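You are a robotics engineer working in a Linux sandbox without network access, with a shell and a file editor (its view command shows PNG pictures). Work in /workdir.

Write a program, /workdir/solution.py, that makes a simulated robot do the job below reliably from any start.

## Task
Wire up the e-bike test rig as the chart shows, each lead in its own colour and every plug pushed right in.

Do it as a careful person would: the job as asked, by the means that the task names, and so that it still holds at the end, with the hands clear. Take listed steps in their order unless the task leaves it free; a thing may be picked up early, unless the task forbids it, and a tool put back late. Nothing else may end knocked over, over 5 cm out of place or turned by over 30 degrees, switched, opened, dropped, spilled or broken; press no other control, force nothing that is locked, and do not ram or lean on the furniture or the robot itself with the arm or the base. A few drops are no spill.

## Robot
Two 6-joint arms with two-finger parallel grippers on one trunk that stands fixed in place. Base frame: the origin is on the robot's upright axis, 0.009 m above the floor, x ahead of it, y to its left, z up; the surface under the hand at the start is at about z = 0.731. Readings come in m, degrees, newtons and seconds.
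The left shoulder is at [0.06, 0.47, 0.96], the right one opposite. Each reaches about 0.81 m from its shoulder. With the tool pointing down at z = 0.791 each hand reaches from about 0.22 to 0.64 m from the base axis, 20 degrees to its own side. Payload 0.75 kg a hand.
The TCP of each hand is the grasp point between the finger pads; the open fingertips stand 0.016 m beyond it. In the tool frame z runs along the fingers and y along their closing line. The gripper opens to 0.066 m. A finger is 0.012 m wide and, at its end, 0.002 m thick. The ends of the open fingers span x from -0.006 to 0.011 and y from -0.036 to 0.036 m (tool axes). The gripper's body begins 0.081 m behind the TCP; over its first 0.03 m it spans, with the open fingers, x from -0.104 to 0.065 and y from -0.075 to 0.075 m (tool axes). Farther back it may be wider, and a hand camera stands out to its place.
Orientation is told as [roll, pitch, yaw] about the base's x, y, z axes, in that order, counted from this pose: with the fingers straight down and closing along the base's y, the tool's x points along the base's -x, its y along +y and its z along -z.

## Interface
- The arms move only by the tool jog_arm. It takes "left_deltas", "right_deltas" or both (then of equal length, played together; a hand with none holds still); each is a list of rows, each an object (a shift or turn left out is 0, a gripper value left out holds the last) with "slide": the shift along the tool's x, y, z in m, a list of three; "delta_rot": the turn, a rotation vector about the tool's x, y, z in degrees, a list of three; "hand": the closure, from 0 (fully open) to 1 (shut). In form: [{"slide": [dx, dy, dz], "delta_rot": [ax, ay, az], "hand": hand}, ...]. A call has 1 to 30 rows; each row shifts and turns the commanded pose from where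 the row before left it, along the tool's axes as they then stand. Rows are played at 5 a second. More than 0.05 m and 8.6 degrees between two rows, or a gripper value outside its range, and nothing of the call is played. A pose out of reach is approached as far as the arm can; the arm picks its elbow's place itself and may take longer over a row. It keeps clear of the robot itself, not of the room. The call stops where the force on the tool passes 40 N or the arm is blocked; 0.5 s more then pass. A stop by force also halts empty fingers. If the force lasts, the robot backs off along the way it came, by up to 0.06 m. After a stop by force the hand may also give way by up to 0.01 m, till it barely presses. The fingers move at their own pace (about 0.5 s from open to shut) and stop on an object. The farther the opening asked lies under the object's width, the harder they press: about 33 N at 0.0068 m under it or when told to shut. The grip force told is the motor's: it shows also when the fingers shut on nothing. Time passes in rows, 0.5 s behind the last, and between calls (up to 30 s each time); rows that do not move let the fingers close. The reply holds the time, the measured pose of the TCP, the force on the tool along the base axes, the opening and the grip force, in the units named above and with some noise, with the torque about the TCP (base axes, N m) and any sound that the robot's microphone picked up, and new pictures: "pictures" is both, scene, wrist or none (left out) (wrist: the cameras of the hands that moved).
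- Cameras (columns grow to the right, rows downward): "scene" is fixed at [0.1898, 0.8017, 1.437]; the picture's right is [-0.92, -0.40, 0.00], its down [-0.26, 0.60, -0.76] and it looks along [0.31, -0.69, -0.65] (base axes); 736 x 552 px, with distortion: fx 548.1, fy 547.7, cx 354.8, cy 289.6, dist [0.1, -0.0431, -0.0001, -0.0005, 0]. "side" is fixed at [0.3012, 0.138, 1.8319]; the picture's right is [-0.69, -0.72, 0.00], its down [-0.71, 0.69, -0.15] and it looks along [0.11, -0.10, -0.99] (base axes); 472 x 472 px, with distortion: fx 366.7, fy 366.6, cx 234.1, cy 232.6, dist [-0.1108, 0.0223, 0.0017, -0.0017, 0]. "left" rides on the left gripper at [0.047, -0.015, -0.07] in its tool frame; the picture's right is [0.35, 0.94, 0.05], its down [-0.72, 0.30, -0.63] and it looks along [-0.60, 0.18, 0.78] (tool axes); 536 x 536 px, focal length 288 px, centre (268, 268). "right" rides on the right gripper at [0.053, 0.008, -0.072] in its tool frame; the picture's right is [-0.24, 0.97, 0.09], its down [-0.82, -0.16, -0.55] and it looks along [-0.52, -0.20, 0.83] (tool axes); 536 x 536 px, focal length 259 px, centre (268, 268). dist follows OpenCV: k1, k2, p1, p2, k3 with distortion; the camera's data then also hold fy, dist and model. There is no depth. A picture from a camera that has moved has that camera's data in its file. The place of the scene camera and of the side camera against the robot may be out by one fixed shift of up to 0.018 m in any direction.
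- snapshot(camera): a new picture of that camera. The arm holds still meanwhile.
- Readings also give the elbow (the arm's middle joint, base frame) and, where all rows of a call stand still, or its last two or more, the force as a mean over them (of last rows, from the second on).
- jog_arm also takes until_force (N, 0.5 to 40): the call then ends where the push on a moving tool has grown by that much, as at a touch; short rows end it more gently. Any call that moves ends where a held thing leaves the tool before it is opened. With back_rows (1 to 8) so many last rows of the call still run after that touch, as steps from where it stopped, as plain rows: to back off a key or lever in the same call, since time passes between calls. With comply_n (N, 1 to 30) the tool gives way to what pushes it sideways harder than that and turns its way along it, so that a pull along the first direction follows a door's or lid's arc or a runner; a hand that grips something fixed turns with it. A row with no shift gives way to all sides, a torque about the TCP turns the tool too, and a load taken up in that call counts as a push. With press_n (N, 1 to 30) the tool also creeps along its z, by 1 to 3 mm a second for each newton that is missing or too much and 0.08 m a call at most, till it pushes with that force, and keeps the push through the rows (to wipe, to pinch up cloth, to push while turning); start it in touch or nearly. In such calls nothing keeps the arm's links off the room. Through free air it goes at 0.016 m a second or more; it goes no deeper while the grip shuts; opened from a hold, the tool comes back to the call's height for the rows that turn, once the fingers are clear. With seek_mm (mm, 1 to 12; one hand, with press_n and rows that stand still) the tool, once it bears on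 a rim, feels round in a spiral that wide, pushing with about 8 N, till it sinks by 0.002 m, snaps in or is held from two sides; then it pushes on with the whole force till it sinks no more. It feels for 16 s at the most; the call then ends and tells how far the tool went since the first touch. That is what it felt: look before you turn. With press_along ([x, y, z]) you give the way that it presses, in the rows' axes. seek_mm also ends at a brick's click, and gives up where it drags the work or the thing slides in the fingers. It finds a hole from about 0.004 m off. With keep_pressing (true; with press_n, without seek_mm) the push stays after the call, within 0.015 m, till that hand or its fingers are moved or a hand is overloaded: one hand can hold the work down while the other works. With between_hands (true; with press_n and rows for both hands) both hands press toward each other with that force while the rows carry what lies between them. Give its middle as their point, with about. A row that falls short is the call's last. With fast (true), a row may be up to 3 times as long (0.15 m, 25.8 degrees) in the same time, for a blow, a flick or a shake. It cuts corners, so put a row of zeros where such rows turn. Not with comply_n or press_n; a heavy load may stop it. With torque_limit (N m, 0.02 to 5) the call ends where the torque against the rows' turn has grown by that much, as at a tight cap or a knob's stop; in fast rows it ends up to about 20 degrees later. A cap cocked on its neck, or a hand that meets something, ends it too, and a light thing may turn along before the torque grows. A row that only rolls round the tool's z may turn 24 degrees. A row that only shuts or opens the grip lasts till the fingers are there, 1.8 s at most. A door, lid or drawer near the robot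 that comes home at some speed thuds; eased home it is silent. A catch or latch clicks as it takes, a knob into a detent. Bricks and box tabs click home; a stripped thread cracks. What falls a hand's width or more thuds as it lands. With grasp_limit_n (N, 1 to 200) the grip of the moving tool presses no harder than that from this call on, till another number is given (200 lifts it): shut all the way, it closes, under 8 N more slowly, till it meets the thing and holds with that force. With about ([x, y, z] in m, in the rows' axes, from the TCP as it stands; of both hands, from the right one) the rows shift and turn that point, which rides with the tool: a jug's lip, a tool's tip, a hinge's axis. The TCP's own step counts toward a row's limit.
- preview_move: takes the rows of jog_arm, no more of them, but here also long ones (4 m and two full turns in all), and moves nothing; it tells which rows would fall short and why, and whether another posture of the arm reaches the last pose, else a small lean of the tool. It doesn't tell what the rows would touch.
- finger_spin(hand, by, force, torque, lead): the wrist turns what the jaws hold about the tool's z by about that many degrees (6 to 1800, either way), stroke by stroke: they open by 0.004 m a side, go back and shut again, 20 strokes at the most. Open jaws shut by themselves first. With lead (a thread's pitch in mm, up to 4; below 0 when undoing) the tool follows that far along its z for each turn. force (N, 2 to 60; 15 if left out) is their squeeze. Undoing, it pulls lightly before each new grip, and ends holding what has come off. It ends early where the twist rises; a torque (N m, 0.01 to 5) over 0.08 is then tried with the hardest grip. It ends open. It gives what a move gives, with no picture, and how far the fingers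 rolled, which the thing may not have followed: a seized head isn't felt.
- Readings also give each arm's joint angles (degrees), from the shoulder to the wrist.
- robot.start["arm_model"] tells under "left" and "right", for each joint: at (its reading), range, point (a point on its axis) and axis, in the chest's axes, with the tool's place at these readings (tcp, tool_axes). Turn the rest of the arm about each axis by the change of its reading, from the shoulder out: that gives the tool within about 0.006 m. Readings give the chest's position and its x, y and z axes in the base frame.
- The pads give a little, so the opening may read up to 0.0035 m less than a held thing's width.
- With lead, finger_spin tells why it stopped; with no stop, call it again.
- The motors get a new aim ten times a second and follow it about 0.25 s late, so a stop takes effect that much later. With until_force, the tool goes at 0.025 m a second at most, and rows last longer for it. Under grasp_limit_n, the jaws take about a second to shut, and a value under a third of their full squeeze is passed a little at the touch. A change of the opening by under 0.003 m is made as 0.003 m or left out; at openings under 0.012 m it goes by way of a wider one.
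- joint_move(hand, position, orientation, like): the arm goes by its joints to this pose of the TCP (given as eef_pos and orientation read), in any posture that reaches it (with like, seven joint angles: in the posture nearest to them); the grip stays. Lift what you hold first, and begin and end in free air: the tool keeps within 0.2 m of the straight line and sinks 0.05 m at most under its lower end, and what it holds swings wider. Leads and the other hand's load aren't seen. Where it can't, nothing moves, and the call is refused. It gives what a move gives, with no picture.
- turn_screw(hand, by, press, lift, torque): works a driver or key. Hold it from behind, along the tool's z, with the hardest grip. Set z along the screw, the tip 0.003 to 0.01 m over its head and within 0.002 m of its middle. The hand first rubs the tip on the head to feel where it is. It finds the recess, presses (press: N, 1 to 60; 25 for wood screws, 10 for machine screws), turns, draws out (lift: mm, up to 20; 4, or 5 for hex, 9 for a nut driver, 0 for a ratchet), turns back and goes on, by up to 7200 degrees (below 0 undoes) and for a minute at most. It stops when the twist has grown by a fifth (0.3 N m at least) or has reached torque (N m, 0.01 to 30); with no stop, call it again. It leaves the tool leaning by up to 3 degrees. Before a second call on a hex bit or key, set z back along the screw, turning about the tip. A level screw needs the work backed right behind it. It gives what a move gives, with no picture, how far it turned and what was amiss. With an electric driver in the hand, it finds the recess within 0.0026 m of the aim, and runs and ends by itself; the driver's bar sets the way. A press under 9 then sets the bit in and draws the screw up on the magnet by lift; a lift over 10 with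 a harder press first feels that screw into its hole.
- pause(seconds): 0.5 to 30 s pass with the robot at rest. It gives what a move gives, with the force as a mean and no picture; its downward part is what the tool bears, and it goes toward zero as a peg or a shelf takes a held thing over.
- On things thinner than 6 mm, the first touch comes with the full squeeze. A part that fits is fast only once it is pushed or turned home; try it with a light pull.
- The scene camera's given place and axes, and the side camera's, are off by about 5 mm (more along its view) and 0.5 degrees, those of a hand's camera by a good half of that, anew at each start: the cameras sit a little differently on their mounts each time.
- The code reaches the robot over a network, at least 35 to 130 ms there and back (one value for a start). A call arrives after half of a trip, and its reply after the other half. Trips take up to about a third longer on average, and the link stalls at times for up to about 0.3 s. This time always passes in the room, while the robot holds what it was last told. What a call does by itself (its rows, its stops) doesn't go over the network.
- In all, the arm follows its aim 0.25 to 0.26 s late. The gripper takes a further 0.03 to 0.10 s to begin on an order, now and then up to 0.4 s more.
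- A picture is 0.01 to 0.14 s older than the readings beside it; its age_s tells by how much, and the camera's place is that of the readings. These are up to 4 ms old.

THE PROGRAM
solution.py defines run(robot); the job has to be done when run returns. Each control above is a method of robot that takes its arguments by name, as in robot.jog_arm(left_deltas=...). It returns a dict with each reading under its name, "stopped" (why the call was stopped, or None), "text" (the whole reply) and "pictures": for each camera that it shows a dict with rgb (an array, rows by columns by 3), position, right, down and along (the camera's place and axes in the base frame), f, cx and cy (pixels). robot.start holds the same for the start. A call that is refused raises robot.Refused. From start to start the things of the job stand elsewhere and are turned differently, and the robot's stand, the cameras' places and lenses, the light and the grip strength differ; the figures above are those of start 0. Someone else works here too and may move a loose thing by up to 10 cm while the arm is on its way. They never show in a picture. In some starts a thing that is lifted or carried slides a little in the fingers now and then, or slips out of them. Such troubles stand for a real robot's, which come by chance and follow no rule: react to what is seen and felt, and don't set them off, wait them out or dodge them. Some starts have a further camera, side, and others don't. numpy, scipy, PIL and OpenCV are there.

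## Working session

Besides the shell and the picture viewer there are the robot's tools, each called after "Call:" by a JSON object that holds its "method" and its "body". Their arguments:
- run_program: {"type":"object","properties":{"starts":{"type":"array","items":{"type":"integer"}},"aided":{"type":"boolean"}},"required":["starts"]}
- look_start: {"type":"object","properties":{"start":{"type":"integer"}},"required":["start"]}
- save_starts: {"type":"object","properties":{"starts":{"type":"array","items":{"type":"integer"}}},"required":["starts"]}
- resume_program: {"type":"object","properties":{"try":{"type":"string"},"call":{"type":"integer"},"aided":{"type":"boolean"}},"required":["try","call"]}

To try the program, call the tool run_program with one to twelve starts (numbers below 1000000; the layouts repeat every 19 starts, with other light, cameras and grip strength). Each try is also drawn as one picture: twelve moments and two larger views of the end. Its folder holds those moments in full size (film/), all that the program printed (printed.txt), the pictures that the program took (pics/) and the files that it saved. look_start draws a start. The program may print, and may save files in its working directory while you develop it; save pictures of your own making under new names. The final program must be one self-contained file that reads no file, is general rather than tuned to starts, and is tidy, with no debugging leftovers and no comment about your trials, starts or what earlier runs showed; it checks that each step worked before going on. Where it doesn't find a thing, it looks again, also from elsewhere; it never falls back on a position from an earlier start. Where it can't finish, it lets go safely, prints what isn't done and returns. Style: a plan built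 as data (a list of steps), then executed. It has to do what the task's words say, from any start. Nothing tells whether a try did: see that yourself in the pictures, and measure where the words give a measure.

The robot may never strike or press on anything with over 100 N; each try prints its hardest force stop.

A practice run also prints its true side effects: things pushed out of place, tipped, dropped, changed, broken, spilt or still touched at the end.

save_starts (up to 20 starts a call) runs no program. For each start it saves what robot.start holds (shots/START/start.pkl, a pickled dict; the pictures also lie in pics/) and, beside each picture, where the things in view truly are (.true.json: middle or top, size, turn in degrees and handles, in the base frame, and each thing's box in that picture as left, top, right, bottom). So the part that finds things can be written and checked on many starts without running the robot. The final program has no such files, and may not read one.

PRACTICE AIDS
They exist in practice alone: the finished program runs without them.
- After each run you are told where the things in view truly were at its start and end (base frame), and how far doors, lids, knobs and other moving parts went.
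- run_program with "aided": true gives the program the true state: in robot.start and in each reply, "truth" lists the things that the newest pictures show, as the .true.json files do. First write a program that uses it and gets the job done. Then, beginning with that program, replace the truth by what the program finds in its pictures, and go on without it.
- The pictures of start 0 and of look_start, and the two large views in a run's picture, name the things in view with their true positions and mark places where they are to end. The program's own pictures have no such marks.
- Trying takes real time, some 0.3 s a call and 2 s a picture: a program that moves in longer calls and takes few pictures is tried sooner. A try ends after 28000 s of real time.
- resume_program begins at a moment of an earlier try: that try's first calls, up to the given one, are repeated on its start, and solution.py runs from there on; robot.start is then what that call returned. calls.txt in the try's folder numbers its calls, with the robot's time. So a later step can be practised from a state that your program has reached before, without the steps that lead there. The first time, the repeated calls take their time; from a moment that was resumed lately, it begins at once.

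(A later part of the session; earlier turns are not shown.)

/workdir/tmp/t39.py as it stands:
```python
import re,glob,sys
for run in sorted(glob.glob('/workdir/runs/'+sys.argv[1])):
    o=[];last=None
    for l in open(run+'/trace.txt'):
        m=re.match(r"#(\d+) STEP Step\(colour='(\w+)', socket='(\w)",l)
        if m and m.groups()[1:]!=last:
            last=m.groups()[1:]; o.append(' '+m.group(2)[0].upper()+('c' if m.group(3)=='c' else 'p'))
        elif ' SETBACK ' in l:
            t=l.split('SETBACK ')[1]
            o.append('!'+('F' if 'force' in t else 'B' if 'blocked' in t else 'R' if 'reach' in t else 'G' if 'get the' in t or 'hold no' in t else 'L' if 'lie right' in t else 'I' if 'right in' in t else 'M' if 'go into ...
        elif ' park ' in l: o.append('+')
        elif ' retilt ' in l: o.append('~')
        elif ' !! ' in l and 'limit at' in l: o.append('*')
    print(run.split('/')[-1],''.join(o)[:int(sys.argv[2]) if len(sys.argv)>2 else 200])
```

```bash
cd /workdir && cat src/80_insert* src/85_park*
```

```text
# ----------------------------------------------------------------- plugging in

MOUTH_DEPTH = 0.0008  # from here on the socket holds the pin's tip from the sides
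TAPER_DEPTH = 0.0017  # a pin that stops short of this has missed the socket
STAYING_DEPTH = 0.005  # from here on a plug stays in the socket by itself
HOME_DEPTH = PIN_LENGTH - 0.0007
PUSH_STEP = 0.0012
FORCE_STEP, FORCE_LIMIT, PULL_LIMIT = 1.5, 33, 30  # newtons


def socket_pose(held, y, depth, roll, rise=0.0):
    """The hand's pose that puts the held plug's pin this deep into the socket at y."""
    return laying_pose(held, plugged(held.colour, y, depth), roll).shifted(rise * Z)


def entries(cell, step, arm, held):
    """The postures, each with the hand's roll, from which the held plug can be pushed into its socket.

    The camera judges the plug best if it lies in the fingers at a middling tilt.
    """
    tilt_cost = (max(abs(np.arcsin(held.axis[2]) / DEG - 30) - 11, 0) / 1.5) ** 2
    for roll in np.arange(-49, 50, 7) * DEG:
        home = socket_pose(held, step.y, PIN_LENGTH, roll)
        for strain, q, _ in arm.postures(home, socket_pose(held, step.y, -0.04, roll, CARRY_Z)):
            if clearance(arm, home, Grip().opening, cell.filled.keys() - {step.y}) > 0.001:
                yield Choice(strain + tilt_cost + (roll / (12 * DEG)) ** 2, q, roll)


def carry(cell, step, q, heading, goals, last_heading=0.0):
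    """The best of the goals for a plug that is held in this posture with this heading.

    Turned the wrong way round, it would put a loop into its lead: it must keep to its own side of
    the lead's other plug.
    """
    side = np.sign(step.y - step.other_y)
    free_side = side * 110 * DEG if step.other_y in cell.filled else cell.trailing.get(step, 0) + side * 70 * DEG
    wanted = wrap(last_heading - free_side) - wrap(heading - free_side)

    def cost(goal):
        turned = winding(q, goal.q)
        return 25 * (abs(turned - wanted) > np.pi) + (turned / (130 * DEG)) ** 2 + 0.5 * (q[4] * goal.q[4] < 0)

    return cheapest(goal.plus(cost(goal)) for goal in goals)


def draped(view, plug):
    """Whether a cord hangs over the held plug's pin."""
    pin = view.colours(plug.shoulder + np.outer(np.linspace(0.2, 0.8, 12) * PIN_LENGTH, plug.axis))
    return np.mean(np.isfinite(hues_of(pin, 0.65))) > 0.15


def push(cell, arm, plug, y, roll, rise=0.0):
    """Push the held plug, last seen as given, straight on into the socket. Returns whether it snapped.

    The arm is soft and the plug pivots easily in the fingers. So the hand goes in short steps, is
    steered back onto the socket's axis after each, and pushes harder only while the plug sticks.
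    """
    held = plug.moved(arm.tool.inv())
    lead, force, aim = arm.command.minus(arm.reading), 0.0, plug.tip[0]
    deepest, idle, since_snap = aim, 0, 0
    for _ in range(60):
        plug = held.moved(arm.tool)
        depth = plug.tip[0]
        deepest, idle = (depth, 0) if depth > deepest + 0.0005 else (deepest, idle + 1)
        missed = depth < TAPER_DEPTH and (force > 5 or idle > 9)
        trace("push", force, plug.tip * 1e3 - y * 1e3 * Y, arm.rig.R.T @ arm.force, lead[:3] * 1e3)
        if missed or depth > PIN_LENGTH + 0.001 or since_snap > 2 or -arm.force @ arm.rig.R[:, 0] > FORCE_LIMIT:
            break
        height = rise * np.interp(depth, (0.003, 0.006), (1, 0.4))
        off_axis, stride = (plug.middle - (0, y, height)) * (0, 1, 1), PUSH_STEP
        if depth < MOUTH_DEPTH:
            lead[:3] += 0.5 * arm.rig.R @ (max(aim - depth, 0) * X - off_axis)
            stride *= 0.4 if np.linalg.norm(off_axis) > 0.0008 - 0.2 * depth else 1
        else:
            lead[:3] -= 0.5 * arm.rig.R @ (off_axis - off_axis.clip(-0.0005, 0.0005))
            force += FORCE_STEP * (aim - depth > 0.0005)
        aim = min(aim + 0.0005, depth) + stride
        target = arm.linkage.forward(arm.joints_for(socket_pose(held, y, aim, roll, height), arm.q))[0]
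        reply = cell.play(arm, arm.rows([target.plus(lead + arm.give(held.tip, force * X))], 0.15))
        since_snap += since_snap > 0 or "snap" in str(reply.get("heard"))
    return since_snap > 0


def depth_held(cell, arm):
    """Look how deep the held plug's pin is in its socket."""
    return see_held(arm, cell.view(arm, cell.play(arm, [STILL], look=True), learn=False), trust=0.4).tip[0]


def try_push(cell, arm, *aim):
    """Push the held plug and tell how deep its pin then is."""
    with suppress(Setback):
        if push(cell, arm, *aim):
            return PIN_LENGTH
    return depth_held(cell, arm)


def depth_seen(view, step):
    """How deep a plug of the step's colour is in its socket; zero if the view shows none there."""
    plug = clearest(fit_plug(view, plugged(step.colour, step.y, depth), (0.004, 0.001, 0.0007, 0.03, 0.02), 0.003)
                    for depth in (PIN_LENGTH, STAYING_DEPTH))
    trace("seen", step.colour, step.y, plug.share, plug.tip * 1e3 - step.y * 1e3 * Y, plug.axis[1:] / DEG)
    keep("plug", tuple(plug))
    return max(plug.tip[0], 0) if plug.share > 0.5 and abs(plug.tip[1] - step.y) < 0.003 else 0


def leave(cell, step, arm):
    """Leave the held plug in the socket, draw the hand back and see that the plug is right in."""
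    cell.filled[step.y] = step.colour
    let_go(cell, arm)
    view = cell.move(arm, arm.tool.shifted(0.045 * Z - 0.025 * X), pace=0.3, look=True)
    if depth_seen(view, step) < HOME_DEPTH:
        raise Setback("the plug is not right in")


def plug_in(cell, step, arm):
    """Take the held plug to its socket, push it in and leave it there. After a miss, aim higher or lower."""
    choice = carry(cell, step, arm.q, arm.held.moved(arm.tool).heading, entries(cell, step, arm, arm.held))
    see_held(arm, cell.travel(arm, choice, pace=0.7, look=True), trust=0.6)
    y, roll = step.y, choice.what
    trace("entry", choice.cost, roll / DEG, choice.q / DEG)
    for rise in (0.0003, 0.0025, -0.002, 0.0045):
        cell.move(arm, socket_pose(arm.held, y, -0.026, roll, rise + 0.006),
                  socket_pose(arm.held, y, -0.014, roll, rise + 0.003), pace=0.25)
        view = cell.move(arm, socket_pose(arm.held, y, -0.007, roll, rise + 0.001), pace=0.08, look=True)
        plug = see_held(arm, view, trust=0.3)
        if draped(view, plug):
            raise Setback("a cord hangs over the plug's pin")
        if try_push(cell, arm, plug, y, roll, rise) > STAYING_DEPTH:
            return leave(cell, step, arm)
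        ease_off(cell, arm)
        cell.move(arm, arm.tool.shifted(-0.02 * X), pace=0.15)
        if arm.astray:
            cell.resync(arm)
    raise Setback("the plug did not go into the socket")


def pull_out(cell, step, arm):
    """Draw the held plug back out of the step's socket."""
    ease_off(cell, arm)
    eased = arm.command
    for force in np.arange(4, PULL_LIMIT, FORCE_STEP):
        if arm.tool(arm.held.tip)[0] > -0.002:
            cell.play(arm, arm.rows([eased.plus(arm.give(arm.held.tip, -force * X))], 0.15))
    ease_off(cell, arm)
    if depth_held(cell, arm) > 0:
        raise Setback("the plug sticks half way in")
    del cell.filled[step.y]


def press_home(cell, step, afresh):
    """Look closely at a plug that was left in its socket; if need be, take hold of it and push it home.

    With afresh, one that stands well out is drawn out and put in anew.
    """
    holds = [in_hand(plugged(step.colour, step.y), Grip(tilt * DEG, along=-0.006)) for tilt in (25, 35, 18)]
    choice = cheapest(Choice(cost + k, q, (arm, held, roll)) for arm, (k, held) in product(cell.arms, enumerate(holds))
                      for cost, q, roll in entries(cell, step, arm, held))
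    if choice.cost == np.inf:
        raise Setback("no hand reaches the socket")
    y, (arm, held, roll) = step.y, choice.what
    depth = depth_seen(cell.travel(arm, choice, opening=Grip().opening, look=True), step)
    if not depth:
        del cell.filled[y]
        cell.hints[step.colour] = y
        raise Setback("the plug has come out of the socket")
    if depth < HOME_DEPTH:
        cell.move(arm, socket_pose(held, y, depth - 0.012, roll, 0.012), pace=0.25)
        cell.move(arm, socket_pose(held, y, depth, roll), pace=0.08)
        arm.held, arm.taken = held, plugged(step.colour, y)
        with suppress(Setback):
            view = cell.view(arm, cell.play(arm, [{"hand": 1}, STILL], look=True), learn=False)
            depth = try_push(cell, arm, plugged(step.colour, y, see_held(arm, view).tip[0]), y, roll)
            if afresh and depth < HOME_DEPTH - 0.001:
                pull_out(cell, step, arm)
        (leave if y in cell.filled else plug_in)(cell, step, arm)


# ------------------------------------------------- laying a plug down on its way

RETILT_COST = 4
RELAY_COST = 45  # of a spot from which a plug would have to be moved once more


def lean(grip):
    return ((grip.tilt - Grip().tilt) / (12 * DEG)) ** 2 + (grip.roll / (10 * DEG)) ** 2


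# The grips that are good enough to push a plug in with, and their costs.
FIRM_GRIPS = {grip: lean(grip) + (grip.roll / (14 * DEG)) ** 4
              for grip in (Grip(tilt * DEG, roll * DEG, Grip().along if tilt > 15 else 0.002)
                           for roll, tilt in product((0, -9, 9, -18, 18, -26, 26), (25, 19, 31, 12, 37, 0)))}
LEVEL_GRIPS = [Grip(tilt * DEG, opening=0.018) for tilt in (25, 32, 39)]


@lru_cache(None)
def tilted_entries(cell, step, arm, tilt):
    return list(entries(cell, step, arm, in_hand(Plug(step.colour, LYING_Z * Z, X), Grip(tilt))))


def retilted_entries(cell, step, arm):
    return [goal.plus(RETILT_COST) for grip in LEVEL_GRIPS for goal in tilted_entries(cell, step, arm, grip.tilt)]


def usual_entries(cell, step, arm, tilt):
    return tilted_entries(cell, step, arm, tilt) + retilted_entries(cell, step, arm)


def cramped(cell, colour, middles, axes):
    """For plugs of this colour that lie with these middles and axes, the cost of other leads close by."""
    others = (cell.leads >= 0) & (cell.leads != COLOURS.index(colour))
    room = on_grid(cv2.distanceTransform(np.uint8(~others), cv2.DIST_L2, 3) * GRID_STEP,
                   middles[:, None] + np.array([[-0.03], [-0.008], [0.008], [0.02]]) * axes[:, None])
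    return 2 * np.maximum(1 - room / (0.01, 0.025, 0.025, 0.012), 0).sum(axis=1)


def leave_lying(cell, step, arm, opening=Grip().opening):
    cell.laid[step] = arm.tool(arm.held.middle)
    cell.hints[step.colour] = cell.laid[step][1]
    let_go(cell, arm, opening)


def retilt(cell, step, arm):
    """If the socket calls for another tilt, set the held plug down, loosen the fingers and take it anew."""
    def best(goals, last_heading=0.0):
        return carry(cell, step, arm.q, arm.held.moved(arm.tool).heading, goals, last_heading)

    def settings():
        x, aside, headings = np.array(list(product(np.arange(-0.2, -0.07, 0.03), np.linspace(-0.075, 0.075, 7),
                                                   (-0.5, 0, 0.5)))).T
        middles = np.c_[x, step.y + aside, np.full(len(x), LYING_Z)]
        costs = 3 * cramped(cell, step.colour, middles, direction(headings))
        costs += 15 * apart(middles, step.other_y * Y) - 10 * x
        for middle, heading, cost in zip(middles, headings, costs):
            spot = Plug(step.colour, middle, direction(heading))
            for grip in LEVEL_GRIPS:
                way = best(descents(cell, arm, grip_pose(spot, grip), spot, grip.opening), heading)
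                if way.cost < np.inf:
                    onward = carry(cell, step, way.q, heading, tilted_entries(cell, step, arm, grip.tilt))
                    yield Choice(cost + way.cost + onward.cost + lean(grip) / 2, way.q, (spot, grip))

    if best(retilted_entries(cell, step, arm)).cost < best(entries(cell, step, arm, arm.held)).cost:
        choice = cheapest(settings())
        cell.travel(arm, choice, pace=0.7)
        spot, grip = choice.what
        pose = grip_pose(spot, grip)
        trace("retilt", choice.cost, pose.p * 1e3, spot.heading / DEG, grip.tilt / DEG)
        free = lower(cell, arm, pose.shifted((spot.middle - pose(arm.held.middle)) * (1, 1, 0) + 0.004 * Z))
        leave_lying(cell, step, arm, grip.opening)
        settle(cell, arm, pose, free)
        see_held(arm, take(cell, arm, spot, grip))


@lru_cache(None)
def ways_in(cell, step):
    """For each hand and firm grip, what it costs at the least to put the step's plug in with them."""
    return [Choice(cost + cheapest(usual_entries(cell, step, arm, grip.tilt)).cost, what=(arm, grip))
            for (grip, cost), arm in product(FIRM_GRIPS.items(), cell.arms)]


@lru_cache(None)
def prospect(cell, step, x, y, heading):
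    """How much worse than at best a plug that lies there can be taken to the step's socket."""
    spot = Plug(step.colour, np.array([x, y, LYING_Z]), direction(heading))
    least = cheapest(ways_in(cell, step)).cost
    best = least + RELAY_COST + 60 * apart(spot.middle, (-0.12, step.y, 0))
    for cost, _, (arm, grip) in ways_in(cell, step):
        if cost < best:
            for strain, q, _ in descents(cell, arm, grip_pose(spot, grip), spot, grip.opening):
                entry = carry(cell, step, q, heading, usual_entries(cell, step, arm, grip.tilt))
                best = min(best, FIRM_GRIPS[grip] + strain + entry.cost)
    return best - least


def resting_spots(cell, step, plug):
    """Ways for this plug to lie elsewhere, each pointing as its lead would hold it there, and their costs.

    The lead's bend is to stay on the table, and its legs are not to cross.
    """
    middles = GRID[110:291:15, 110:891:15].reshape(-1, 3)
    bends = plug.middle - LEG * plug.axis - np.outer(0.3 * apart(middles, plug.middle), X)
    bends[:, 2] = LYING_Z
    costs = 4 * apart(middles, plug.middle) + ((middles[:, 0] + 0.13) / 0.06) ** 2
    for anchor in cell.anchors(plug.colour):
        costs += np.interp(apart(middles, anchor), np.array([1.5, 1.85, 1.86]) * LEG, (0, 8, np.inf))
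        for _ in range(20):
            bends = anchor + 0.85 * LEG * unit(middles + LEG * unit(bends - middles) - anchor)
    axes = unit(middles - bends)
    headings = np.arctan2(axes[:, 1], axes[:, 0])
    costs += cramped(cell, plug.colour, middles, axes) + 0.3 * headings ** 2
    costs += (from_edge(middles - LEG * axes).clip(max=0) / 0.02) ** 2
    if step.other_y not in cell.filled:
        splay = wrap(np.sign(step.y - step.other_y) * (headings - cell.trailing.get(step, 0)) - np.pi / 2) + np.pi / 2
        costs += (splay.clip(max=0) / (25 * DEG)) ** 2
    return [Choice(costs[k], what=Plug(plug.colour, middles[k], axes[k])) for k in np.argsort(costs)]


def parking(cell, step, arm, held, q, start, limit=np.inf):
    """The best pose, if its cost is under the limit, in which to lay down a plug that was taken up at start."""
    best, heading = Choice(), held.moved(arm.tool_at(q)).heading
    for cost, _, spot in resting_spots(cell, step, start):
        for roll in np.array([0, -12, 12, -24, 24]) * DEG:
            rolled = cost + (roll / (10 * DEG)) ** 2
            if rolled >= limit:
                break
            pose = laying_pose(held, spot, roll)
            laying = carry(cell, step, q, heading, descents(cell, arm, pose, spot, Grip().opening), spot.heading)
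            if rolled + laying.cost < limit:
                onward = prospect(cell, step, *spot.middle[:2], round(spot.heading / 0.15) * 0.15)
                if rolled + laying.cost + onward < limit:
                    limit = rolled + laying.cost + onward
                    best = Choice(limit, laying.q, pose)
    return best


def put_down(cell, step, arm):
    """Lay the held plug on a free spot, from which it can be taken to the step's socket."""
    choice = parking(cell, step, arm, arm.held, arm.q, arm.taken)
    cell.travel(arm, choice, pace=0.7)
    pose = choice.what
    trace("park", choice.cost, arm.held.moved(pose).middle * 1e3, arm.held.moved(pose).heading / DEG, choice.q / DEG)
    lower(cell, arm, pose.shifted(0.002 * Z))
    leave_lying(cell, step, arm)
    cell.move(arm, pose.shifted(0.06 * Z), pace=0.3)


def haul(cell, step, arm):
    """Lift the held cord towards the rig, so that a plug which hangs over the table's edge comes up."""
    anchor, = cell.anchors(step.colour) or [np.array([-0.045, arm.tool.p[1], LYING_Z])]
    arm.held = arm.held.shifted(max(2 * LEG - apart(anchor, arm.taken.middle), 0) * arm.held.axis)
    plug = arm.held.moved(arm.tool)
    heading = -np.sign(anchor[1]) * np.pi / 2

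    def lifts():
        for slant, swing in product((0.3, 0.6, 1, 1.5), (0, -0.5, 0.5)):
            pose = Pose(anchor + apart(anchor, arm.tool.p) * unit(Z - 0.3 * X + (slant - 0.3) * direction(heading)),
                        about(Z, heading + swing - plug.heading) @ arm.tool.R)
            if clearance(arm, pose, 0, cell.filled) > 0.01:
                yield from (choice.plus(3 * slant + abs(swing)) for choice in arm.postures(pose))

    choice = carry(cell, step, arm.q, plug.heading, lifts(), heading)
    trace("haul", choice)
    cell.travel(arm, choice, pace=0.4)
```

```bash
cd /workdir && cat src/90_plan* src/50_arm*
```

```text
# -------------------------------------------------------------------- the plan

Pick = namedtuple("Pick", "arm grip direct")  # if not direct, the plug is first laid down elsewhere
DETOUR_COST = 5
LEANS = [(tilt * DEG, roll * DEG) for tilt, roll in product((25, 12, 0, 35), (0, -10, 10, -20, 20, -28, 28))]
BODY_HOLDS = ((-0.003, 0.024), (-0.003, 0.02))
CORD_HOLDS = ((-0.04, 0.018), (-0.06, 0.02), (-0.09, 0.022), (-0.12, 0.022))


class Step(namedtuple("Step", "colour socket y other_y")):
    """One plug to put into the socket at y. Its lead's other end goes to other_y."""

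    @property
    def middle(self):
        return (self.y + self.other_y) / 2


def lead_heading(plugs):
    return np.angle(sum(np.exp(1j * plug.heading) for plug in plugs))


def end_for(cell, step, plugs):
    """Which of the lead's loose plugs is for this step.

    The left-hand one goes to the left one of the sockets, so that the lead does not kink.
    """
    if step in cell.laid and apart(plugs[0].middle, plugs[-1].middle) > 0.06:
        return min(plugs, key=lambda plug: apart(plug.middle, cell.laid[step]))
    left = direction(lead_heading(plugs) + np.pi / 2)
    return max(plugs, key=lambda plug: plug.middle @ left * (step.y - step.other_y))


def choose_pick(cell, step, plug, by_cord):
    """With which hand and how to take the plug for this step. What has been tried before counts as worse."""
    def picks(arm, grips, direct):
        first = next(iter(grips))
        target = straightened(cell, plug, first)
        hold = crowding(cell, target, first) * (0.5 if target is plug else 1.5) + 3 * (target is not plug)
        for grip, cost in grips.items():
            for strain, q, _ in descents(cell, arm, grip_pose(target, grip), target, grip.opening):
                repeats = sum(tried == step and np.abs(q - before).max() < 9 * DEG for tried, before in cell.picks)
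                yield Choice(cost + hold - 60 * grip.along + strain + 2 * repeats ** 2, q, Pick(arm, grip, direct))

    def onward(choice, limit):
        arm, grip, direct = choice.what
        if direct:
            return carry(cell, step, choice.q, plug.heading, usual_entries(cell, step, arm, grip.tilt))
        target, least = straightened(cell, plug, grip), cheapest(ways_in(cell, step)).cost
        return parking(cell, step, arm, in_hand(target, grip), choice.q, target, limit - least).plus(least)

    if cheapest(ways_in(cell, step)).cost == np.inf:
        raise Setback("no hand reaches the socket")
    choices, best = [], Choice()
    for arm in cell.arms:
        choices += [] if by_cord else picks(arm, FIRM_GRIPS, True)
        for hold in CORD_HOLDS + (() if by_cord else BODY_HOLDS):
            grips = [Grip(*leaning, *hold) for leaning in LEANS]
            choices.append(cheapest(picks(arm, {grip: DETOUR_COST + lean(grip) for grip in grips}, False)))
    for choice in sorted(choices, key=lambda choice: choice.cost):
        if choice.cost < best.cost:
            best = cheapest([best, choice.plus(onward(choice, best.cost - choice.cost).cost)])
    if best.cost == np.inf:
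        raise Setback("no hand can take the plug where it lies")
    trace("pick", best.cost, best.what.arm.side, plug.middle * 1e3, plug.heading / DEG, np.array(best.what.grip[:3]) / (DEG, DEG, 1e-3), best.what.direct, best.q / DEG)
    return best


def fetch(cell, step, by_cord):
    """Pick up the plug for this step, after a close look at it. Returns how it was taken."""
    plug = None
    for last in (False, False, True):
        if not plug:
            plugs = find_plugs(cell, step.colour)
            plug = end_for(cell, step, plugs)
            if len(plugs) == 2 or step not in cell.trailing:
                cell.trailing[step] = (plugs[-1] if plug is plugs[0] else plugs[0]).heading
        cell.hints[step.colour] = plug.middle[1]
        hanging = not plug.share and from_edge(plug.middle) < 0.02
        choice = choose_pick(cell, step, plug, by_cord or hanging)
        arm, grip, direct = choice.what
        view = cell.travel(arm, choice, opening=HOVER_OPENING, look=True)
        expected, plug = plug, min((near for near in loose_plugs(cell, view)
                                    if near.colour == step.colour and apart(near.middle, plug.middle) < 0.03),
                                   key=lambda near: apart(near.middle, plug.middle),
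                                   default=plug if last or grip.along < CORD_ALONG else None)
        if plug and apart(plug.middle, expected.middle) < 0.016 and apart(plug.axis, expected.axis) < 0.3:
            cell.picks.append((step, choice.q))
            view = pick_up(cell, arm, plug, grip)
            if direct and entangled(view, see_held(arm, view)):
                raise Snag("another lead is caught in the fingers")
            if hanging and plug is expected:
                haul(cell, step, arm)
            return choice.what
    raise Setback("the plug was not where it had been seen")


def connect(cell, step, afresh):
    """Bring a plug to the step's socket, by way of the table if it lies badly or has to change hands.

    With afresh, it is first drawn into the open by its cord.
    """
    if step.y in cell.filled:
        return press_home(cell, step, afresh)
    for by_cord in (afresh, False, False, False):
        pick = fetch(cell, step, by_cord)
        if pick.direct:
            cell.hints[step.colour] = np.clip(cell.hints[step.colour], step.y - 1.5 * LEG, step.y + 1.5 * LEG)
            retilt(cell, step, pick.arm)
            plug_in(cell, step, pick.arm)
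            if step.other_y in cell.filled:
                look_at_table(cell, step.middle)
            return
        put_down(cell, step, pick.arm)
    raise Setback("the plug could not be brought within reach of the socket")


def free_hands(cell, step, caught):
    """After a setback, lay down what a hand still holds: on a free spot or, if it is caught, where it is."""
    for arm in cell.arms:
        aloft = arm.held and step.y not in cell.filled and arm.tool(arm.held.middle)[2] > LYING_Z + 0.015
        if aloft and arm.width > 0.001:
            with suppress(Setback):
                ease_off(cell, arm)
                cell.move(arm, arm.tool.shifted(-np.clip(arm.tool.p[0] + 0.09, 0, 0.05) * X), pace=0.2)
                if not caught:
                    put_down(cell, step, arm)
            with suppress(Setback):
                if arm.held:
                    sink = min(clearance(arm, arm.tool, arm.width), arm.tool.p[2] - TABLE_Z - FINGERTIP - 0.005)
                    cell.move(arm, arm.tool.shifted(-sink * Z), pace=0.2)
        if arm.held:
            with suppress(Setback):
                leave_lying(cell, step, arm)


def carry_out(cell, step):
    """Try to do one step, a few times over if need be."""
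    for cached in (tilted_entries, ways_in, prospect):
        cached.cache_clear()
    for afresh in (False, False, True, False, False):
        try:
            trace("STEP", step)
            return connect(cell, step, afresh)
        except Setback as setback:
            trace("SETBACK", setback)
            cell.troubles[step] = setback
            free_hands(cell, step, caught=isinstance(setback, Snag))


def inspect(cell, plan):
    """Look along the sockets. Returns the steps whose plugs are not seen to be right in."""
    done = set()
    for step in sorted(plan, key=lambda step: step.y):
        if step not in done and step.y in cell.filled:
            with suppress(Setback):
                view = cell.look_at((-0.01, step.y, 0), 0.25 * X - Z, 0.19, (-40, -20, 0, 20, 40, 160, 180, 200))
                done.update(near for near in plan
                            if abs(near.y - step.y) < 0.09 and depth_seen(view, near) >= HOME_DEPTH)
    return [step for step in plan if step not in done]


def lead_steps(ends, *sockets):
    """A lead's two steps. Its plug on the rig's side goes first, so that the other trails behind in the open."""
    (first_y, first), (second_y, second) = sorted(sockets, reverse=bool(lead_heading(ends) < 0))
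    return Step(ends[0].colour, first, first_y, second_y), Step(ends[0].colour, second, second_y, first_y)


def burial(step, later, ends):
    """How badly the step's lead, once plugged in, lies over the lead with these ends that goes in later.

    Over a plug it is in the fingers' way; a cord that has to go to the rig's other side may catch on it.
    """
    half, angles = abs(step.y - step.other_y) / 2, np.linspace(0, np.pi, 40)
    loop = np.c_[-0.045 - (1.2 * LEG - 0.6 * half) * np.sin(angles),
                 step.middle + half * np.cos(angles), np.full(len(angles), LYING_Z)]
    drag = 2 if step.middle * later.middle < 0 else 0.3
    cost = 0
    for plug in ends:
        leg = plug.middle - np.outer(np.linspace(0, LEG, 20), plug.axis)
        covered = np.exp(-(apart(leg[:, None], loop).min(axis=1) / 0.03) ** 2)
        cost += covered[0] + drag * np.max(covered * np.linspace(1, 0.3, len(leg)))
    return cost


def make_plan(cell):
    """One step for each plug, the leads in the order in which they bury one another least."""
    find_rig(cell)
    ports = dict(zip(read_labels(cell), BLOCK_Y))
    for arm in cell.arms:
        tune(cell, arm)
    plugs, ends, steps = [], {}, {}
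    for y in (-0.29, 0, 0.29):
        with suppress(Setback):
            plugs = distinct(plugs + look_at_table(cell, y))
    for k, (colour, port) in enumerate(read_chart(cell)):
        ends[colour] = [plug for plug in plugs if plug.colour == colour][:2] or find_plugs(cell, colour)
        cell.hints[colour] = ends[colour][0].middle[1]
        steps[colour] = lead_steps(ends[colour], (CONTROLLER_Y[k], f"controller {k + 1}"), (ports[port], port))
    harm = {(first, later): burial(steps[first][0], steps[later][0], ends[later]) + 2 * ends[later][0].middle[0]
            for first, later in permutations(steps, 2)}
    order = min(permutations(steps), key=lambda order: sum(harm[pair] for pair in combinations(order, 2)))
    trace("order", order, *[(pair, round(burial(steps[pair[0]][0], steps[pair[1]][0], ends[pair[1]]), 1)) for pair in combinations(order, 2) if harm[pair] > 0])
    return [step for colour in order for step in steps[colour]]


def run(robot):
    cell = Cell(robot)
    try:
        plan = make_plan(cell)
    except Setback as setback:
        print(f"Nothing is wired: {setback}.")
        return
    undone = plan
    for _ in range(4):
        for step in undone:
            carry_out(cell, step)
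        undone = inspect(cell, plan)
        if not undone:
            break
    for arm in cell.arms:
        with suppress(Setback):
            cell.rest(arm)
    for step in undone:
        print(f"Not done: {step.colour} lead to {step.socket} ({cell.troubles.get(step, 'not seen right in')}).")
    print(f"{len(plan) - len(undone)} of {len(plan)} plugs are right in.")


# ---------------------------------------------------------------------- arms

FINGERS_DOWN = np.diag([-1.0, 1.0, -1.0])
FULL_OPENING = 0.066
FINGERTIP = 0.016
JOINT_STIFFNESS = np.array([45, 265, 235, 80, 170, 50])  # N m per radian
JOINT_LEVERAGE = np.array([1, 2.5, 1, 1, 1, 1])  # a degree to spare is worth most at the shoulder


class Choice(namedtuple("Choice", "cost q what", defaults=(np.inf, None, None))):
    """A way to do something: how bad it is, the joint angles that it begins with, and what it is."""

    def plus(self, cost):
        return self._replace(cost=self.cost + cost)


def cheapest(choices):
    return min(choices, key=lambda choice: choice.cost, default=Choice())


def about(axis, angle):
    c, s = np.cos(angle), np.sin(angle)
    if axis is Z:
        return np.array([[c, -s, 0], [s, c, 0], [0, 0, 1]])
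    if axis is Y:
        return np.array([[c, 0, s], [0, 1, 0], [-s, 0, c]])
    return np.array([[1, 0, 0], [0, c, -s], [0, s, c]])


def attitude(heading, tilt=0.0, roll=0.0):
    """The hand with its camera side towards heading, fingertips tilted that way, then rolled."""
    return about(Z, heading) @ about(X, roll) @ about(Y, -tilt) @ np.diag([1.0, -1.0, -1.0])


def flipped(q):
    """The same pose with the wrist turned over and bent the other way."""
    return wrap(q * (1, 1, 1, 1, -1, 1) + np.pi * np.array([0, 0, 0, 1, 0, 1]))


def winding(q0, q1):
    """About how far the hand turns round the vertical from one posture to another."""
    return (q1 - q0) @ (1, 0, 0, -1, 0, -1)


class Linkage:
    """The arm's ideal geometry in the base frame: a turret, two links and a spherical wrist."""

    def __init__(self, start, side):
        model = start["arm_model"][side]
        chest = frame(start["chest position"], start["chest axes"])
        self.shoulder, elbow, wrist = chest(model["point"])[[1, 3, 5]]
        self.upper, self.fore, self.hand = np.linalg.norm(
            np.diff([self.shoulder, elbow, wrist, chest(model["tcp"])], axis=0), axis=1)
        self.crank = np.arctan2(0.06, 0.3)
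        sense = np.sign(model["axis"][0][2])
        self.sense = np.array([sense, 1, 1, sense, 1, sense])
        self.low, self.high = np.delete(model["range"], 2, axis=0).T * DEG

    def angles(self, reading):
        return np.delete(reading, 2) * self.sense * DEG

    def forward(self, q):
        """The tool's pose and the twist that each joint gives it."""
        turret = about(Z, q[0])
        elbow = self.shoulder + turret @ about(Y, q[1] + self.crank)[:, 2] * self.upper
        forearm = turret @ about(Y, q[1] + q[2]) @ about(Z, q[3])
        wrist = elbow + forearm[:, 2] * self.fore
        R = forearm @ about(Y, q[4]) @ about(Z, q[5])
        tool = Pose(wrist + R[:, 2] * self.hand, R)
        axes = np.array([Z, turret[:, 1], turret[:, 1], forearm[:, 2], forearm[:, 1], R[:, 2]])
        levers = tool.p - np.array([self.shoulder, self.shoulder, elbow, wrist, wrist, wrist])
        return tool, np.vstack([np.cross(axes, levers).T, axes.T])

    def inverse(self, pose, near=None):
        """Joint angles for the pose, continuing from near, or else with the wrist bent down."""
        x, y, z = pose.p - pose.R[:, 2] * self.hand - self.shoulder
        cosine = (x * x + y * y + z * z - self.upper ** 2 - self.fore ** 2) / (2 * self.upper * self.fore)
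        bend = np.arccos(np.clip(cosine, -1, 1))
        lean = np.arctan2(np.hypot(x, y), z) - np.arctan2(self.fore * np.sin(bend),
                                                          self.upper + self.fore * np.cos(bend))
        heading = np.arctan2(y, x)
        M = (about(Z, heading) @ about(Y, lean + bend)).T @ pose.R
        q = np.array([heading, lean - self.crank, bend + self.crank, np.arctan2(M[1, 2], M[0, 2]),
                      np.arccos(np.clip(M[2, 2], -1, 1)), np.arctan2(M[2, 1], -M[2, 0])])
        if near is None:
            return q
        return near + min(wrap(q - near), wrap(flipped(q) - near), key=np.linalg.norm)

    def loads(self, q):
        """The torque of the arm's weight about each joint, roughly, less its usual value."""
        tool, J = self.forward(q)
        hand = J[2] - np.cross(J[3:].T, tool.R[:, 2])[:, 2] * (self.hand - 0.09)
        upper, fore = np.sin(q[1] + self.crank), np.sin(q[1] + q[2])
        return np.array([0, 3.8 * upper + 1.3 * fore - 7, 1.3 * fore - 3.5, 0, 0, 0]) - 7.5 * hand

    def room(self, q):
        """How far the joints are from their limits, and the elbow from being nearly straight."""
        spare = np.minimum(q - self.low, self.high - q) * JOINT_LEVERAGE
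        return min(spare.min(), q[2] - self.crank - 14 * DEG)

    def strain(self, q):
        """How awkward the posture is; infinite if it is out of reach."""
        room = self.room(q)
        if room < 5 * DEG:
            return np.inf
        return (max(0.35 - room, 0) / 0.12) ** 2 + (max(0.35 - abs(q[4]), 0) / 0.08) ** 2

    def route(self, q0, q1, arch=0.0):
        """Postures that take the TCP straight or in an arch to the second, the wrist turning evenly.

        Where the wrist goes from one bend to the other, it does not turn while it is nearly straight.
        """
        first, last = self.forward(q0)[0].p, self.forward(q1)[0].p
        parts = np.linspace(0, 1, 2 + int(max(np.linalg.norm(last - first) / 0.02, np.abs(q1 - q0).max() / 0.07)))
        knots, wrists = (0, 1), np.array([q0, q1])[:, 3:]
        if q0[4] * q1[4] < 0:
            middle, bend = wrists.mean(axis=0) * (1, 0, 1), np.sign(q0[4]) * 14 * DEG * Y
            knots, wrists = (0, 0.46, 0.54, 1), np.array([q0[3:], middle + bend, middle - bend, q1[3:]])
        path = [q0]
        for t in parts[1:-1]:
            q = np.r_[path[-1][:3], [np.interp(t, knots, angles) for angles in wrists.T]]
            for _ in range(4):
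                tool, J = self.forward(q)
                miss = first + t * (last - first) + arch * np.sin(np.pi * t) * Z - tool.p
                q[:3] += np.linalg.solve(J[:3, :3].T @ J[:3, :3] + 1e-4 * np.eye(3), J[:3, :3].T @ miss)
                q[2] = max(q[2], self.crank + 16 * DEG)
            path.append(q)
        return np.array(path + [q1])


class Slack:
    """Learns how far each joint's command must lead it, by its load and direction of travel."""

    def __init__(self):
        self.state = np.zeros((6, 6))
        self.state[:, 2] = np.array([0.17, 0.75, 0.45, 0.1, 0.22, 0.05]) * DEG
        self.size = np.array([0.15, 0.5, 0.4, 0.5, 0.25, 0.2]) * DEG
        self.spread = np.array([np.diag((np.array([1, 1, 0.7, 0.3, 0.2, 0.2]) * size) ** 2)
                                for size in self.size])

    @staticmethod
    def features(loads, way):
        return np.stack([np.ones(6), loads, way, way * loads, way > 0, way < 0], axis=1)

    def lead(self, loads, way):
        return (self.features(loads, way) * self.state).sum(1)

    def learn(self, loads, way, lead, noise, distance):
        for j, feature in enumerate(self.features(loads, way)):
            drift = (self.size[j] * (0.05 + min(distance, 0.25))) ** 2
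            self.spread[j] += np.diag([0, 0, 0, 0, drift, drift])
            surprise = lead[j] - feature @ self.state[j]
            gain = self.spread[j] @ feature
            gain /= max(feature @ gain + noise[j] ** 2, (surprise / 2.5) ** 2)
            self.state[j] += gain * surprise
            self.spread[j] -= np.outer(gain, feature @ self.spread[j])


class Arm:
    """One arm: its readings, its command, and where its hand truly is in the rig frame.

    The truth differs from the readings by errors that are estimated from pictures of the rig:
    the base's place (4), the joints' zeros (6), their sag (6) and the camera's seat (6).
    """

    def __init__(self, start, side):
        self.side, self.sign = side, 1 if side == "left" else -1
        self.linkage, self.slack, self.palette = Linkage(start, side), Slack(), Palette()
        self.read(start)
        self.command, self.way = self.reading, np.zeros(6)
        self.astray = True  # the command is not known exactly
        self.held = self.taken = None  # the plug in the fingers: in the tool frame, and as it lay
        self.seat = self.reading.inv() @ camera_pose(start["pictures"][side])
        self.rig = Pose()
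        self.zeros, self.sag = np.zeros(6), np.zeros(6)
        self.spread = np.diag(np.r_[0.03, 0.03, 0.025, 0.12, 1e-4, 0.015, 0.02, [0.04] * 3,
                                    1e-4, 0.001, 0.002, 0.01, 0.01, 1e-4, [0.004] * 3, [0.006] * 3] ** 2)

    def read(self, reply):
        angles = reply[self.side + "_orientation"]
        self.reading = Pose(reply[self.side + "_eef_pos"],
                            Rotation.from_euler("xyz", angles, degrees=True).as_matrix() @ FINGERS_DOWN)
        self.q = self.linkage.inverse(self.reading, self.linkage.angles(reply[self.side + "_joint angles"]))
        self.width = reply[self.side + "_width"]
        self.force = np.array(reply[self.side + "_contact_force"])

    def error(self, q):
        return self.zeros + self.sag * self.linkage.loads(q)

    def tool_at(self, q):
        return self.rig.inv() @ self.linkage.forward(q + self.error(q))[0]

    @property
    def tool(self):
        return self.tool_at(self.q)

    def joints_for(self, tool, near=None):
        q = self.linkage.inverse(self.rig @ tool, near)
        return q - self.error(q)

    def postures(self, *tools):
        """For either wrist posture that reaches all these nearby poses: its strain and last joint angles."""
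        usual = self.linkage.inverse(self.rig @ tools[0])
        for near in (usual, flipped(usual)):
            if self.linkage.room(near) > 0:
                joints = [self.joints_for(tool, near) for tool in tools]
                strain = max(map(self.linkage.strain, joints)) + 0.7 * (near is not usual)
                if strain < np.inf:
                    yield Choice(strain, joints[-1])

    def give(self, point, force):
        """By how much the command must be ahead for this point of the tool to press with this force."""
        tool, J = self.linkage.forward(self.q)
        force = self.rig.R @ force
        return J @ (J.T @ np.r_[force, np.cross(tool.R @ point, force)] / JOINT_STIFFNESS)

    def calibrate(self, view, marks, guess=None, learn=True):
        """Place the view by the rig's marks and learn from it. Returns how many marks agree."""
        tool, J = self.linkage.forward(self.q + self.error(self.q))
        camera = tool @ self.seat
        J[:3] -= skew(camera.p - tool.p) @ J[3:]
        by_rig = -np.c_[np.eye(6, 3), np.r_[np.cross(Z, camera.p - self.rig.p), Z]]
        H = np.kron(np.eye(2), self.rig.R.T) @ np.c_[by_rig, J, J * self.linkage.loads(self.q),
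                                                     np.kron(np.eye(2), tool.R)]
        prior = self.rig.inv() @ camera
        spread = H @ self.spread @ H.T + np.diag([0.001] * 3 + [0.005] * 3) ** 2 * (1 if learn else 16)
        nearest = min(np.linalg.norm(mark.middle - prior.p) for mark in marks)
        doubt = np.sqrt(np.diag(spread)[:3].max() + np.diag(spread)[3:].max() * nearest ** 2)
        reach = max(min(4 * doubt, 0.036) * view.f / nearest, 10)
        view.pose = guess or prior
        agree, information = register(view, marks, prior, spread, (reach, 6, 2))
        surprise = view.pose.minus(prior)
        trace("cal", self.side, agree, surprise * MMDEG, float(surprise @ np.linalg.solve(spread, surprise)))
        if agree < 3 or surprise @ np.linalg.solve(spread, surprise) > 8 * agree:
            view.pose = prior
            return 0
        if learn and agree >= 5:
            gain = self.spread @ H.T @ np.linalg.inv(spread)
            change = gain @ surprise
            self.spread -= gain @ (spread - np.linalg.inv(information + np.linalg.inv(spread))) @ gain.T
            self.rig = self.rig.plus(np.r_[change[:3], 0, 0, change[3]])
            self.zeros += change[4:10]
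            self.sag += change[10:16]
            self.seat = self.seat.plus(change[16:])
        return agree

    def at_ease(self):
        """The command under which the arm stays where it is and presses on nothing."""
        return self.linkage.forward(self.q + self.slack.lead(self.linkage.loads(self.q), np.zeros(6)))[0]

    def commands(self, path):
        """Commanded poses that take the joints along the path in spite of their friction."""
        poses = []
        for before, q in zip(path, path[1:]):
            self.way = np.where(np.abs(q - before) > 0.02 * DEG, np.sign(q - before), self.way)
            poses.append(self.linkage.forward(q + self.slack.lead(self.linkage.loads(q), self.way))[0])
        return poses

    def rows(self, poses, pace, least=1e-9):
        """Rows through the commanded poses, each at most pace times as long as an ordinary one.

        The way to each pose counts as at least so many ordinary rows.
        """
        poses = [self.command] + poses
        twists = np.array([b.minus(a) for a, b in zip(poses, poses[1:])])
        lengths = np.maximum(np.linalg.norm(twists[:, :3], axis=1) / 0.049,
                             np.linalg.norm(twists[:, 3:], axis=1) / (8.4 * DEG)).clip(least)
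        along = np.r_[0, np.cumsum(lengths)]
        rows = []
        for s in np.linspace(0, along[-1], int(np.ceil(along[-1] / pace)) + 1)[1:]:
            i = min(np.searchsorted(along, s), len(twists)) - 1
            pose = poses[i].plus(twists[i] * (s - along[i]) / lengths[i])
            step = self.command.inv() @ pose
            rows.append({"slide": step.p.tolist(), "delta_rot": (rotvec(step.R) / DEG).tolist()})
            self.command = pose
        return rows

    def learn_slack(self, path):
        """Compare readings and command after a free move, for the joints that ran steadily to its end."""
        lead = self.linkage.inverse(self.command, self.q) - self.q
        turned = np.cumsum(np.diff(path, axis=0)[::-1] * self.way < 0, axis=0) > 0
        run = np.abs(np.diff(path, axis=0)[::-1] * ~turned).sum(axis=0)
        steady = run > np.where(turned[-1], 3 * DEG, 0.15 * DEG)
        noise = 0.1 * self.slack.size + 0.05 * DEG * np.array([0, 0, 0, 1, 0, 1]) / max(np.sin(self.q[4]), 0.05)
        self.slack.learn(self.linkage.loads(self.q), self.way, lead, np.where(steady, noise, np.inf),
                         np.abs(path[-1] - path[0])[:3].max())
        keep("slack" + self.side, (self.q.copy(), lead, self.way * steady))
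        trace("slack", self.side, "lead", lead / DEG, "way", "".join("-0+"[int(w) + 1] for w in self.way * steady), "miss", self.linkage.forward(self.q)[0].minus(self.linkage.forward(path[-1])[0]) * MMDEG)
```

```bash
cd /workdir/tmp && python3 t39.py '026*' 400 | head -30; cat tr.sh; cat ed.py; cat full.py; cat dev_head.py dev_tail.py | head -70
```

```text
026_start10  Bp Bc Op Oc Yc Yp Gc Gp Rp+++~!L415+ Rc Pc Pp
026_start11  Bp++ Bc Op*!F142*!F146!R149!G154+!D186 Oc Yc~ Yp Rp+ Rc Pc Pp Gc+ Gp Op!?656!?678+!G716!?728*!F750!L776+!M830++~!L881+~!L913+!G945+!M1013+!G1061!G1092!W1118!W1142 Rp Rc
026_start12  Yc Yp Pc Pp!I176 Bp+ Bc Rp+ Rc~!G376~!R398!R406~!G425!G460 Op*!F481 Oc!G555!G566!G577 Gc Gp Rc!W715!G731!R738!G756!G776!?803!?845!R862!G887!L925+
026_start13  Bp!?32!G44*!F57!G71+!I137 Bc Op Oc Yc Yp Gc Gp~ Rp+~!R469+ Rc~ Pc Pp!I702 Bp
026_start14  Yc+ Yp Bp+ Bc Rp+ Rc Pc+ Pp+ Op+ Oc!G508!G531!G544!G557!G571 Gc Gp Oc
026_start15  Bp+ Bc+ Yc~!G161!W166+ Yp Pc Pp Rp+ Rc Op+ Oc Gc Gp
026_start17  Yc+ Yp Pc Pp Bp+!I248 Bc Rp+ Rc Op Oc Gc~!I497!I517!I547!I568!I590 Gp Gc!I659!I680
026_start18  Bp Bc Yc Yp Gc+ Gp Rp+*!F299!G311+!I375 Rc Pc+ Pp Op Oc
#!/bin/bash
# tr.sh RUN from to [pattern]
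awk -v a=${2:-0} -v b=${3:-99999} '{n=substr($1,2)+0; if(n>=a&&n<=b)print}' /workdir/runs/$1/trace.txt | grep -E "${4:-STEP|SETBACK|pick|park|seen}" | sed -E 's/([0-9])\.([0-9])[0-9]+/\1.\2/g; s/Step\(colour=//; s/, y=.*//; s/socket=//' | grep -v "heard: snap *$" | cut -c1-${5:-170} | head -${6:-50}
import os;os.chdir('/workdir')
def sub(f,*pairs):
    s=open(f).read()
    for a,b in zip(pairs[::2],pairs[1::2]):
        assert s.count(a)==1,(f,a,s.count(a));s=s.replace(a,b)
    open(f,'w').write(s)
def cut(f,a,b,new):
    s=open(f).read();i=s.index(a);j=s.index(b,i) if b else len(s);open(f,'w').write(s[:i]+new+s[j:])

_co=carry_out
def carry_out(cell,step,*a):
    save_state(cell);return _co(cell,step,*a)

import pickle as _pickle, time as _time
MMDEG = np.array([1e3, 1e3, 1e3, 57.3, 57.3, 57.3])
_LOG = []
_TRACE = [None]
_T0 = _time.time()
def trace(*a):
    def f(x):
        if isinstance(x, np.ndarray): return '[' + ' '.join(f'{v:.2f}' for v in x.ravel()) + ']'
        if isinstance(x, float): return f'{x:.3f}'
        return str(x)
    print(f'#{len(_LOG)}', *map(f, a), file=_TRACE[0], flush=True)
def _strip(r):
    return {k: ({c: {a: b for a, b in p.items() if a != 'rgb'} | {'png': cv2.imencode('.png', p['rgb'], [cv2.IMWRITE_PNG_COMPRESSION, 1])[1]} for c, p in v.items()} if k == 'pictures' else v) for k, v in r.items()}
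_KEEP = {}
def keep(name, value):
    _KEEP[name, len(_LOG)] = value
class _Rec:
    def __init__(s, robot):
        s._r = robot; s.start = robot.start; s.Refused = robot.Refused
    def __getattr__(s, n):
        def call(**k):
            r = getattr(s._r, n)(**k)
            _LOG.append((n, k, _strip(r), _time.time() - _T0))
            ex = [l for l in r['text'].split('\n') if not l.startswith(('time', 'left_', 'right_', 'chest', 'left joints', 'right joints', 'taken', 'stops so far'))]
            if ex: trace('!!', r.get('time'), *ex)
            return r
        return call
def save_state(cell, **more):
    d = {a.side: dict(rig=(a.rig.p, a.rig.R), seat=(a.seat.p, a.seat.R), command=(a.command.p, a.command.R), zeros=a.zeros, sag=a.sag, spread=a.spread, way=a.way, astray=a.astray, slack=dict(a.slack.__dict__), palette=dict(a.palette.__dict__)) for a in cell.arms}
    keep('state', _pickle.dumps((d, (dict(cell.filled), dict(cell.hints)), {k: tuple(v) if isinstance(v, tuple) else v for k, v in more.items()})))
def load_state(robot, blob):
    d, filled, more = _pickle.loads(blob)
    robot.start = dict(robot.start); robot.start['pictures'] = {s: dict(position=[0, 0, 0], right=X, down=Y, along=Z) for s in ('left', 'right')}
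    cell = Cell(robot); cell.filled, cell.hints = filled
    for a in cell.arms:
        for k, v in d[a.side].items():
            if k in ('slack', 'palette'): getattr(a, k).__dict__.update(v)
            else: setattr(a, k, Pose(*v) if isinstance(v, tuple) else v)
    cell.marks = controller_marks() + socket_marks() + [m for n, y in zip(PORT_NAMES, BLOCK_Y) for m in label_marks(n, y, 2)]
    return cell, more

_run = run
def run(robot):
    _TRACE[0] = open('trace.txt', 'w')
    try:
        _run(_Rec(robot))
    finally:
        _pickle.dump((_strip(robot.start), _LOG, _KEEP), open('log.pkl', 'wb'))
        print('real', round(_time.time() - _T0), 'cpu', round(_time.process_time()), 'pics', sum(len(x[2].get('pictures') or {}) for x in _LOG))
```

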